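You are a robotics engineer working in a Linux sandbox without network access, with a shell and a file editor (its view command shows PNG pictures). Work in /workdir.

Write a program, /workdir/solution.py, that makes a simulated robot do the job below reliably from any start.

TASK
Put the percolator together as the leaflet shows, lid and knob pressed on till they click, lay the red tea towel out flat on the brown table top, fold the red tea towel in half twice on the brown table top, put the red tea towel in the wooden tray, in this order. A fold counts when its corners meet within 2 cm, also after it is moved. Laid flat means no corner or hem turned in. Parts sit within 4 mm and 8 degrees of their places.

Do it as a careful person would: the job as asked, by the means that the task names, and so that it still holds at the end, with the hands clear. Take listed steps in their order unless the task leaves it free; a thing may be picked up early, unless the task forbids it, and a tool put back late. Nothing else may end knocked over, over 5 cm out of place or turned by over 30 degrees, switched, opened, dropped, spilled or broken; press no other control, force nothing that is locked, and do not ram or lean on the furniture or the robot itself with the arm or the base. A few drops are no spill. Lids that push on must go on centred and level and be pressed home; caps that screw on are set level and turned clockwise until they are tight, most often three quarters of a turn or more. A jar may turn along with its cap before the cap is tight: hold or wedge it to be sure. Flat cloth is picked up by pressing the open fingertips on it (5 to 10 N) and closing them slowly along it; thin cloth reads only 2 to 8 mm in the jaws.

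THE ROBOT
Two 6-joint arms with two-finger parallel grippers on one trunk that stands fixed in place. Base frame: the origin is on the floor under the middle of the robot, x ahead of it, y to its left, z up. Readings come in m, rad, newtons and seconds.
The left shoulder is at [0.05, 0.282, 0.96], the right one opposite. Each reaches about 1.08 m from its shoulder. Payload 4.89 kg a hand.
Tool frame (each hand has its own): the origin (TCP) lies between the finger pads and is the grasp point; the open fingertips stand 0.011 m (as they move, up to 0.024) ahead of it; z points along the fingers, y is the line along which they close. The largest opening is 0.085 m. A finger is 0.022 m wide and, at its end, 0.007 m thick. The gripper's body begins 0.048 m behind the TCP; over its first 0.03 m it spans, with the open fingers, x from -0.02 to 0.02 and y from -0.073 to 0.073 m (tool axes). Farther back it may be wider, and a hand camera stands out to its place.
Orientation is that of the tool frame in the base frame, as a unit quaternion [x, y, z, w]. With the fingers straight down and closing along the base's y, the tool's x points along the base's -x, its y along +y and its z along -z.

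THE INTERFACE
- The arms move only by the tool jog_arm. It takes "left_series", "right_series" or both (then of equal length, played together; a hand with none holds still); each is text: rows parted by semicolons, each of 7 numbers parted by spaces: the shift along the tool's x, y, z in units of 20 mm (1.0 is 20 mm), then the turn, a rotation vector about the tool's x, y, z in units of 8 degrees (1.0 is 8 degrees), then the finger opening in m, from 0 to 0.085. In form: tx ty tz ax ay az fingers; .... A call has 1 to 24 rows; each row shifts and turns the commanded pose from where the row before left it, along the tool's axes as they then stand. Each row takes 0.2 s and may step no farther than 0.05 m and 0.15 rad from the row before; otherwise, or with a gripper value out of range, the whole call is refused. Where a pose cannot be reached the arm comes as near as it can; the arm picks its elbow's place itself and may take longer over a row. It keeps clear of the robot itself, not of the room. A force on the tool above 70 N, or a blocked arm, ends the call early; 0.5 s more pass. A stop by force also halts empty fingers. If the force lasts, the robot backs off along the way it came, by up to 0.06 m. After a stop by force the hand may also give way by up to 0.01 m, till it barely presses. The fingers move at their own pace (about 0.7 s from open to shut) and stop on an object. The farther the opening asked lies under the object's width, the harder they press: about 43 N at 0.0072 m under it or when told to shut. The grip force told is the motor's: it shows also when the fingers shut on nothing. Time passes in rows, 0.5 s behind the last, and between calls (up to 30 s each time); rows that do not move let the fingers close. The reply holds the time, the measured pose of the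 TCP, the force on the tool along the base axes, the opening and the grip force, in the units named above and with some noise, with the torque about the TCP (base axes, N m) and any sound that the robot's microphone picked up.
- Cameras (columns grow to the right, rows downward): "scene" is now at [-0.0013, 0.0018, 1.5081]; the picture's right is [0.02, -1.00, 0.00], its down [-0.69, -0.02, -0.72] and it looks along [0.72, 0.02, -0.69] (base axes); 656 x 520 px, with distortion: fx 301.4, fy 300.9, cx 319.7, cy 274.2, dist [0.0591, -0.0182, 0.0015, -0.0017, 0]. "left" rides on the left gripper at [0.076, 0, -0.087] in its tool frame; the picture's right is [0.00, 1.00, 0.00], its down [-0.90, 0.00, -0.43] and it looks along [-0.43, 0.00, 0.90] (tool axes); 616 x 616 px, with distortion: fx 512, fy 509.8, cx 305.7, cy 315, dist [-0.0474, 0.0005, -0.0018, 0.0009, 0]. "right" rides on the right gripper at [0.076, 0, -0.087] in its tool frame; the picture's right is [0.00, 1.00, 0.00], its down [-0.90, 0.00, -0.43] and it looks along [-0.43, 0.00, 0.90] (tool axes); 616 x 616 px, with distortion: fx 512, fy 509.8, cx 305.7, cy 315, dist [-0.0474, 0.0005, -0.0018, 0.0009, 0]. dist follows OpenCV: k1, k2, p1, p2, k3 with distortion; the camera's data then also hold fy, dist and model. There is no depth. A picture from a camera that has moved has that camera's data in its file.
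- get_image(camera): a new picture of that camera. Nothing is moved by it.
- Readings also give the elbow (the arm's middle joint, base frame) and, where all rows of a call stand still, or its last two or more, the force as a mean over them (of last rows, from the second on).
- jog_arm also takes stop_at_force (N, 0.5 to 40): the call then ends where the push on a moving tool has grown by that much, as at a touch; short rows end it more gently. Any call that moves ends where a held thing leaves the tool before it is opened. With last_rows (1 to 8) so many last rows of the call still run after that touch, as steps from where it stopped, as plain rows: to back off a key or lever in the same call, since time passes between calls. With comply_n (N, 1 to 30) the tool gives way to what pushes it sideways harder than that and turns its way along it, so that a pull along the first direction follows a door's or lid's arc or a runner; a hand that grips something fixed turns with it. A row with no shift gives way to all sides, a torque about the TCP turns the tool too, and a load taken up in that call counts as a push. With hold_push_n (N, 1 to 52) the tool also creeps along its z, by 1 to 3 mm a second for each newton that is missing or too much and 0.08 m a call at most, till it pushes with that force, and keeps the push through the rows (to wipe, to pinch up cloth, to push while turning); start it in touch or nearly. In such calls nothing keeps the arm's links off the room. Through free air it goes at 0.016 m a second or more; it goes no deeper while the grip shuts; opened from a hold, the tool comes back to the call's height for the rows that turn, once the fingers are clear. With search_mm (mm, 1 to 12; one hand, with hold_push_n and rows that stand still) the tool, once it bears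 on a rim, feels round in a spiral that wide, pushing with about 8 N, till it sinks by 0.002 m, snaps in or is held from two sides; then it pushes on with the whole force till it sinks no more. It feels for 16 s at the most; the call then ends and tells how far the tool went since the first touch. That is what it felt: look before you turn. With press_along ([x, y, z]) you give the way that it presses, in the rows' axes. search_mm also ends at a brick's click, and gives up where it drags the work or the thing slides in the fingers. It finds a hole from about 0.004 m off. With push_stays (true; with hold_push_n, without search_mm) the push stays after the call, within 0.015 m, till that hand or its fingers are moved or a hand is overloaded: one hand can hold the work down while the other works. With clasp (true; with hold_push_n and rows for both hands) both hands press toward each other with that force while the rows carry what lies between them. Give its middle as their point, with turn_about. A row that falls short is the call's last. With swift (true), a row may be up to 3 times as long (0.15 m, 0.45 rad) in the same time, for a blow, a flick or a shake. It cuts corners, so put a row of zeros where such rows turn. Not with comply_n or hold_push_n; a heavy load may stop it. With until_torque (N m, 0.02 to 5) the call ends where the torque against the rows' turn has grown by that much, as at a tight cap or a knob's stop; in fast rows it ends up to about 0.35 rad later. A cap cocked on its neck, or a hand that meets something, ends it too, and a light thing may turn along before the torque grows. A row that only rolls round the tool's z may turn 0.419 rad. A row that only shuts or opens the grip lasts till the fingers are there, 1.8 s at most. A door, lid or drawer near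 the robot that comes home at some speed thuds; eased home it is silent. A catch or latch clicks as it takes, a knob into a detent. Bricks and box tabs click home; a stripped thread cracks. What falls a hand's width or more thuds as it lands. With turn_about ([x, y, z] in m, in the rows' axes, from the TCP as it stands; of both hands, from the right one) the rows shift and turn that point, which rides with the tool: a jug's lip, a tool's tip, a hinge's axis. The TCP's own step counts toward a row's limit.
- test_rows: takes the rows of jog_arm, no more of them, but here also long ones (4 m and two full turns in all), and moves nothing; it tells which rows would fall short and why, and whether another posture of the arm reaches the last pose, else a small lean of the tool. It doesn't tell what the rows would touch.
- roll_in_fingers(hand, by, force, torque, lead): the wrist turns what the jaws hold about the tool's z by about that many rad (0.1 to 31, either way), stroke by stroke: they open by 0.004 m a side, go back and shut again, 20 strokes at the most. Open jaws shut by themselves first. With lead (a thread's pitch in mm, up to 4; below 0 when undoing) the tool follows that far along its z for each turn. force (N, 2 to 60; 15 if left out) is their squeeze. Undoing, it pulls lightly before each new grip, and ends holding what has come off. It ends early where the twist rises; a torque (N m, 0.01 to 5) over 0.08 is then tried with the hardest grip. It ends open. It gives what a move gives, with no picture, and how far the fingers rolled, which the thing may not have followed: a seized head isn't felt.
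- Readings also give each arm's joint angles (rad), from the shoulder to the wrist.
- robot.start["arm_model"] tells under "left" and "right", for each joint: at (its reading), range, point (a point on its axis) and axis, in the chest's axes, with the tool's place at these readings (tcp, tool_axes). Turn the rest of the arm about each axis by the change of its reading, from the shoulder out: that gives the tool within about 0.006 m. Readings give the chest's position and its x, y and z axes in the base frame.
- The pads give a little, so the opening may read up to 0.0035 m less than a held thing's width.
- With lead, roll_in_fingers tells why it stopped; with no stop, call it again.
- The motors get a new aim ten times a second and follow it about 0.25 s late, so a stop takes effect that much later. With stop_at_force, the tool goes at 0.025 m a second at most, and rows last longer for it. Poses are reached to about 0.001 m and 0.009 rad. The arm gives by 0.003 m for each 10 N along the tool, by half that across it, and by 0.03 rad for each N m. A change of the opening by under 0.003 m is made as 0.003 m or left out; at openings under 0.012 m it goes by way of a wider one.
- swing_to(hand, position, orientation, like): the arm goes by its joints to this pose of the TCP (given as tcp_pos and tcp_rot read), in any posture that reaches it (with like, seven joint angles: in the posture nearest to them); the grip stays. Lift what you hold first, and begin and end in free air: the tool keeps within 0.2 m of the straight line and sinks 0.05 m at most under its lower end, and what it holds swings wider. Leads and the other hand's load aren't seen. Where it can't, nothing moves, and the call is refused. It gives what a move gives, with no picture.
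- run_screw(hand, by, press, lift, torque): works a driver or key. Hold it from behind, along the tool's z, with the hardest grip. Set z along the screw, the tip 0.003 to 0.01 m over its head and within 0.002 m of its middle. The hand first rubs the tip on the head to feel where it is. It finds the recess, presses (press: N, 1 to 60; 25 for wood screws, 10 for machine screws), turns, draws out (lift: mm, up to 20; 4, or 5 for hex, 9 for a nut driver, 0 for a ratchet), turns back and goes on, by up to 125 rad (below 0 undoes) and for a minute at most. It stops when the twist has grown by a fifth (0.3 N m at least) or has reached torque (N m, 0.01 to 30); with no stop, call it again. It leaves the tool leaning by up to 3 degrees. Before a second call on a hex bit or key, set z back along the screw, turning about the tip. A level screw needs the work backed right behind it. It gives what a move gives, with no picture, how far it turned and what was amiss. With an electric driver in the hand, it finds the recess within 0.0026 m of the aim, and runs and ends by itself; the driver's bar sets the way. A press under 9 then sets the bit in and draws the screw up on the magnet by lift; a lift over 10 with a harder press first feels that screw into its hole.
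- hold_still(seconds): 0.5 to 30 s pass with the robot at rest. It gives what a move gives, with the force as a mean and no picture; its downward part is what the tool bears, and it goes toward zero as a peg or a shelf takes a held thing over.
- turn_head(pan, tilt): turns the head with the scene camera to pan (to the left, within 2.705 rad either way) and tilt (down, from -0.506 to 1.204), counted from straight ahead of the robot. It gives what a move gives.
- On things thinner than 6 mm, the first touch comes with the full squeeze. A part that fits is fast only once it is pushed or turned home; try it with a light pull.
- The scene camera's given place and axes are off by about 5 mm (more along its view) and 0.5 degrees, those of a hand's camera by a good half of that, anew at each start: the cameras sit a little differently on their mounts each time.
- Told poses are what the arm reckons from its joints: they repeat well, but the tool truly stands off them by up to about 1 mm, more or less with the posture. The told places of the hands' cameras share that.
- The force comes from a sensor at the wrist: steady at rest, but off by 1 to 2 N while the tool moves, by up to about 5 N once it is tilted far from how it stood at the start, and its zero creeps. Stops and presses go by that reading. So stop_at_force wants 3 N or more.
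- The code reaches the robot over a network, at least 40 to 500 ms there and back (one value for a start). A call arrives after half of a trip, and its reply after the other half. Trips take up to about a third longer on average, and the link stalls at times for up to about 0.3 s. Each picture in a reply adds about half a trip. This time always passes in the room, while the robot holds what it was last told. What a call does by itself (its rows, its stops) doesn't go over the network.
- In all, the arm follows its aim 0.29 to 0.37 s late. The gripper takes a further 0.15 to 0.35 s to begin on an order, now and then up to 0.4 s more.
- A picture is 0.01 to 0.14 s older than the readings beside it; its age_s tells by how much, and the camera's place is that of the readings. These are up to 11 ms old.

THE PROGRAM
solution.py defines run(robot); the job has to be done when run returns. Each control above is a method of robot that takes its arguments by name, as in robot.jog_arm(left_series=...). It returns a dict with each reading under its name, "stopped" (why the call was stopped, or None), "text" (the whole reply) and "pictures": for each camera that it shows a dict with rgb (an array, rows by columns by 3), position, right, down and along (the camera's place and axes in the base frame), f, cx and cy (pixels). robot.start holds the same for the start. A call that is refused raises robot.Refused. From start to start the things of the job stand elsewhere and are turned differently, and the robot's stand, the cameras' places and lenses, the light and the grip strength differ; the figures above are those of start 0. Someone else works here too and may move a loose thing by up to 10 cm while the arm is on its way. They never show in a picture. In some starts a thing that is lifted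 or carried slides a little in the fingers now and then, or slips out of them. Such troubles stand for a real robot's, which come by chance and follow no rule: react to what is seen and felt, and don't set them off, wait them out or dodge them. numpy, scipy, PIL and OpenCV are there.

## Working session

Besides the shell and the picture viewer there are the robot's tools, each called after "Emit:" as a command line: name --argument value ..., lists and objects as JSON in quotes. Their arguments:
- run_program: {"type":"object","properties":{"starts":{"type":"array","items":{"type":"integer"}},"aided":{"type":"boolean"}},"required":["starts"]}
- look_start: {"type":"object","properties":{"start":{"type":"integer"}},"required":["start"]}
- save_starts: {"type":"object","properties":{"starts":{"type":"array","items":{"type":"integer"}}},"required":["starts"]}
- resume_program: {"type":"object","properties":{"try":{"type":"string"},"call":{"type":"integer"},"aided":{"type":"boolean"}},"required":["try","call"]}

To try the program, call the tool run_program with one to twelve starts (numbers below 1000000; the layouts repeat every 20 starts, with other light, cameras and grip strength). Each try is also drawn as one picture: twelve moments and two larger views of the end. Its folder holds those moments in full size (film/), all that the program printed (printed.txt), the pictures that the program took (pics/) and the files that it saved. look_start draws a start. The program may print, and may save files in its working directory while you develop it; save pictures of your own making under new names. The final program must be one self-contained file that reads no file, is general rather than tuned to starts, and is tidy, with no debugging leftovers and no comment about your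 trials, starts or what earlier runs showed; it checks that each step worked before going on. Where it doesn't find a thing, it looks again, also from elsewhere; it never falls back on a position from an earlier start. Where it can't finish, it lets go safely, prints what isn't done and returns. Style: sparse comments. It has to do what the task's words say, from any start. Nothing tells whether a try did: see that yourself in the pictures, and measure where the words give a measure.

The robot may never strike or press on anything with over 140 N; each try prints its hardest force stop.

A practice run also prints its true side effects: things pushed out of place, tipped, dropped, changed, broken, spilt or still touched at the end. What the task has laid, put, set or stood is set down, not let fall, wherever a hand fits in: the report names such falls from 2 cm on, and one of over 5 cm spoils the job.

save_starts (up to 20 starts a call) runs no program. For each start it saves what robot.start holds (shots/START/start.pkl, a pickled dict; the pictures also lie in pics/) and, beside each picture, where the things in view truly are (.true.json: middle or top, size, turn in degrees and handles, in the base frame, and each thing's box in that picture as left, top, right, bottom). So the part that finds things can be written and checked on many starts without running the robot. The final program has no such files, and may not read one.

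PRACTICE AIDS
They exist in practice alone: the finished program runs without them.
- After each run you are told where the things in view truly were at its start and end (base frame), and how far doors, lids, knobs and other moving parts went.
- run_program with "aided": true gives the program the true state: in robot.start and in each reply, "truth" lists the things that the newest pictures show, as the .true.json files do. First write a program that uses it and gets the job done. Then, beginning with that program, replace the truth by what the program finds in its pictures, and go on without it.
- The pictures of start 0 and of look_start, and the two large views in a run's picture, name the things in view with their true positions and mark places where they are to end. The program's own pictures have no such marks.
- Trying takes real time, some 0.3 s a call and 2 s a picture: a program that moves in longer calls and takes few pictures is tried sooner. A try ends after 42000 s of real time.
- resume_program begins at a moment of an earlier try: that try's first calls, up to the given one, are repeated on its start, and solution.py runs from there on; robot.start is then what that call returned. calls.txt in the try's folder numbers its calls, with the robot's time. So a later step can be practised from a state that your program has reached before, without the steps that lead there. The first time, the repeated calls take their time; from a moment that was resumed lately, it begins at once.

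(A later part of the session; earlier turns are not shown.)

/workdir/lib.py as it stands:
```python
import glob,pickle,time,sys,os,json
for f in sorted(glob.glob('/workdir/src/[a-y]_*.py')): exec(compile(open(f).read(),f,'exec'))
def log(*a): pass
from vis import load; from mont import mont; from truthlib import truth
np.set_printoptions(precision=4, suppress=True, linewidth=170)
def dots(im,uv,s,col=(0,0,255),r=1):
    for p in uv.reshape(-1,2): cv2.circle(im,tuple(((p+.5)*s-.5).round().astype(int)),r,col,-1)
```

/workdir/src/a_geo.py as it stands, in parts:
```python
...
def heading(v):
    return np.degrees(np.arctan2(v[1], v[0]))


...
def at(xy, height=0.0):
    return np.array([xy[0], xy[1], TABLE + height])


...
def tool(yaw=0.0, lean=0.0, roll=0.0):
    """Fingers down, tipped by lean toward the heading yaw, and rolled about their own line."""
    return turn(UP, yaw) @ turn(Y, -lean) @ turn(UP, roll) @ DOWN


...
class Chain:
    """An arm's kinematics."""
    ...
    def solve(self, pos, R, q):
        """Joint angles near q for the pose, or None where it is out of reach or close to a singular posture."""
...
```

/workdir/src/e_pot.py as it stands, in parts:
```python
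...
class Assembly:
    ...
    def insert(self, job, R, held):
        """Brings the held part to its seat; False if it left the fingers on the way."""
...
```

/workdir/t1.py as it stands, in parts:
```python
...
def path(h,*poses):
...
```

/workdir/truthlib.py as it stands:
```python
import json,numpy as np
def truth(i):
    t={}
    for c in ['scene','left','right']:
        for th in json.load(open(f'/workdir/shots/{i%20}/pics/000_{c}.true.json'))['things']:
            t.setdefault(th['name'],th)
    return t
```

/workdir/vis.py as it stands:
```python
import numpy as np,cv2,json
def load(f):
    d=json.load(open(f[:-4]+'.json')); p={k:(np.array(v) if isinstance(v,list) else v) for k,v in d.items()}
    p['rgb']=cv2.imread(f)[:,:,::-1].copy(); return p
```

View /workdir/v/a.png

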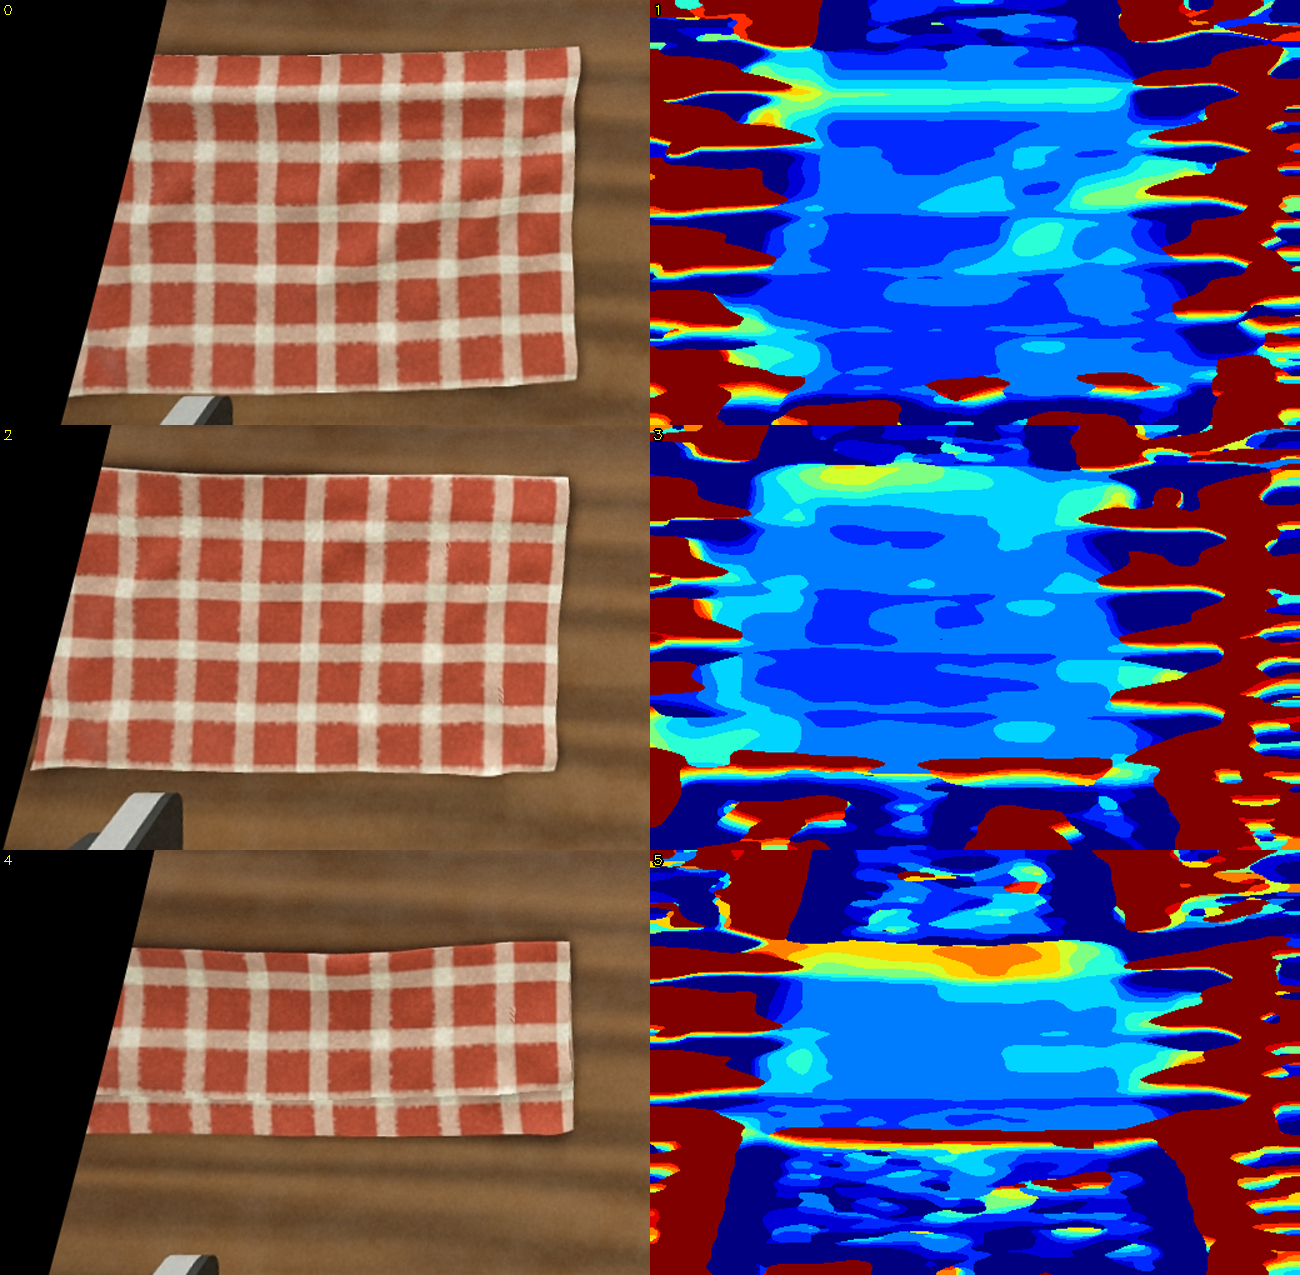

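```bash
cd /workdir; cat > t12.py <<'E'
exec(open('lib.py').read())
st=pickle.load(open('shots/0/start.pkl','rb'))
for name in('left','right'):
    ch=Chain(st['arm_model'][name],np.array(st['chest position'])); q0=np.array(st[name+'_joint angles'])[ch.used]
    print(name,ch.range.T,ch.point[0])
    for xy in ((0.7,0.2),(0.7,-0.2),(0.85,0.0),(0.8,0.45),(0.8,-0.45)):
        b=heading(np.array(xy)-ch.point[0,:2]); out=[]
        for yaw in (b,b+60):
            q=ch.solve(at(xy,0.03),tool(yaw),q0); out.append(None if q is None else np.degrees(q[[0,5]]).round())
        print(xy,round(b),out)
E
python3 t12.py; cat t10.py | head -30; python3 - <<'E'
import sys; sys.path.insert(0,'/workdir')
from truthlib import truth
import numpy as np
for i in range(20):
    t=truth(i); T=t['wooden tray inside']; K=np.array(t['red tea towel']['own_corners'])
    print(i, 'tray',T['top'][:2],T['yaw'],'pot',t['percolator pot']['centre'][:2] if 'centre' in t['percolator pot'] else t['percolator pot'],'towel',t['red tea towel']['centre'][:2],t['red tea towel']['lies_open'], [k for k in t if k not in('wooden tray inside','red tea towel','percolator pot','pump stem','grounds basket','spreader disc','percolator lid','lid knob')])
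E
```

```text
left [[-2.9671 -1.6581  0.0349 -1.1519 -2.9671 -3.0543]
 [ 2.9671  1.9548  2.8623  4.7648  2.9671  3.0543]] [0.0601 0.42   0.9601]
(0.7, 0.2) -19 [array([  8., -11.]), array([ 8., 49.])]
(0.7, -0.2) -44 [array([35., -9.]), array([35., 51.])]
(0.85, 0.0) -28 [array([19., -9.]), array([19., 51.])]
(0.8, 0.45) 2 [array([-13., -10.]), array([-13.,  50.])]
(0.8, -0.45) -50 [None, None]
right [[-2.9671 -1.6581  0.0349 -1.1519 -2.9671 -3.0543]
 [ 2.9671  1.9548  2.8623  4.7648  2.9671  3.0543]] [ 0.0601 -0.42    0.9601]
(0.7, 0.2) 44 [array([35., -9.]), array([ 35., -69.])]
(0.7, -0.2) 19 [array([  8., -11.]), array([  8., -71.])]
(0.85, 0.0) 28 [array([19., -9.]), array([ 19., -69.])]
(0.8, 0.45) 50 [None, None]
(0.8, -0.45) -2 [array([-13., -10.]), array([-13., -70.])]
exec(open('lib.py').read())
st=pickle.load(open('shots/15/start.pkl','rb'))
class R0: start=st
rig=Rig(R0); L,R=rig.left,rig.right
def need(h,xy,height,Rm,w=0):
    p=on_tips(np.array(xy),Rm,height,w); _,T=h.leaning(p,Rm); return round(np.degrees(Rot.from_matrix(Rm.T@T).magnitude())), h.reaches((p,T))
print('pinch far',[need(R,(x,y),0,tool(0,l),.044) for x,y,l in((.885,0,12),(.885,0,20),(.9,0.0,20),(.885,-.06,12))])
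for y in (0.06,0.1,0.14):
  print('hang',y,[need(R,(.87,y),0.225,trailing(tool(0,l),-Y[:2],t)) for l,t in((20,25),(20,35),(28,30))])
print('end',need(R,(.87,-.07),0.008,tool(0,20)), need(L,(.65,-.07),0.008,tool(0,20)))
for y in (0.08,0.1,0.12): print('scoopL',[need(L,(x,y),0,trailing(facing((0,1)),X[:2],5.5),.052) for x in (.87,.88,.89)])
for l in (15,25): print('scoopR',[need(R,(x,-.06),0,trailing(facing((0,-1),l),X[:2],5.5),.052) for x in (.87,.88,.89)])
for n in range(20):
    T=truth(n)['wooden tray inside']; o=Oblong(np.array(T['top'][:2]),toward(T['yaw']+90),*TRAY); c=corners_of(o); a=o.along*np.sign(o.along[0])
    print(n,o.centre,round(heading(a)),'ymin %.3f xmin %.3f'%(c[:,1].min(),c[:,0].min()), need(L,o.centre+a*0.1,0.2,trailing(facing(-left_of(a)),-a,25)))
0 tray [0.839, 0.455] -89.0 pot [0.918, -0.2] towel [0.885, 0.067] 0.28 ['brown table top']
1 tray [0.926, 0.482] -87.0 pot [0.89, -0.154] towel [0.915, 0.123] 0.29 ['brown table top']
2 tray [0.845, 0.449] -118.0 pot [0.853, -0.156] towel [0.868, 0.134] 0.21 []
3 tray [0.886, 0.357] -92.0 pot [0.928, -0.189] towel [0.848, 0.129] 0.29 []
4 tray [0.914, 0.404] -111.0 pot [0.918, -0.2] towel [0.903, 0.127] 0.24 ['brown table top']
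5 tray [0.859, 0.425] -59.0 pot [0.889, -0.167] towel [0.813, 0.149] 0.25 ['wooden tray']
6 tray [0.938, 0.494] -115.0 pot [0.79, -0.192] towel [0.869, 0.138] 0.27 ['brown table top']
7 tray [0.851, 0.428] -120.0 pot [0.893, -0.164] towel [0.856, 0.155] 0.29 ['brown table top']
8 tray [0.937, 0.469] -72.0 pot [0.866, -0.246] towel [0.833, 0.127] 0.31 ['brown table top']
9 tray [0.867, 0.333] -89.0 pot [0.875, -0.143] towel [0.894, 0.124] 0.25 ['brown table top']
10 tray [0.936, 0.412] -119.0 pot [0.887, -0.207] towel [0.923, 0.129] 0.27 ['brown table top']
11 tray [0.825, 0.487] -70.0 pot [0.921, -0.179] towel [0.848, 0.126] 0.27 []
12 tray [0.938, 0.429] -63.0 pot [0.906, -0.162] towel [0.842, 0.127] 0.3 ['brown table top', 'wooden tray']
13 tray [0.823, 0.461] -115.0 pot [0.844, -0.103] towel [0.938, 0.18] 0.31 ['brown table top', 'wooden tray']
14 tray [0.841, 0.376] -98.0 pot [0.901, -0.19] towel [0.877, 0.115] 0.25 ['brown table top', 'wooden tray']
15 tray [0.802, 0.432] -86.0 pot [0.802, -0.204] towel [0.901, 0.158] 0.28 ['brown table top', 'wooden tray']
16 tray [0.894, 0.363] -64.0 pot [0.821, -0.121] towel [0.88, 0.064] 0.31 ['brown table top']
17 tray [0.823, 0.402] -91.0 pot [0.894, -0.135] towel [0.909, 0.109] 0.3 ['brown table top', 'wooden tray']
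18 tray [0.835, 0.462] -103.0 pot [0.899, -0.135] towel [0.848, 0.111] 0.27 ['brown table top']
19 tray [0.9, 0.527] -69.0 pot [0.89, -0.126] towel [0.872, 0.203] 0.31 ['brown table top']
```

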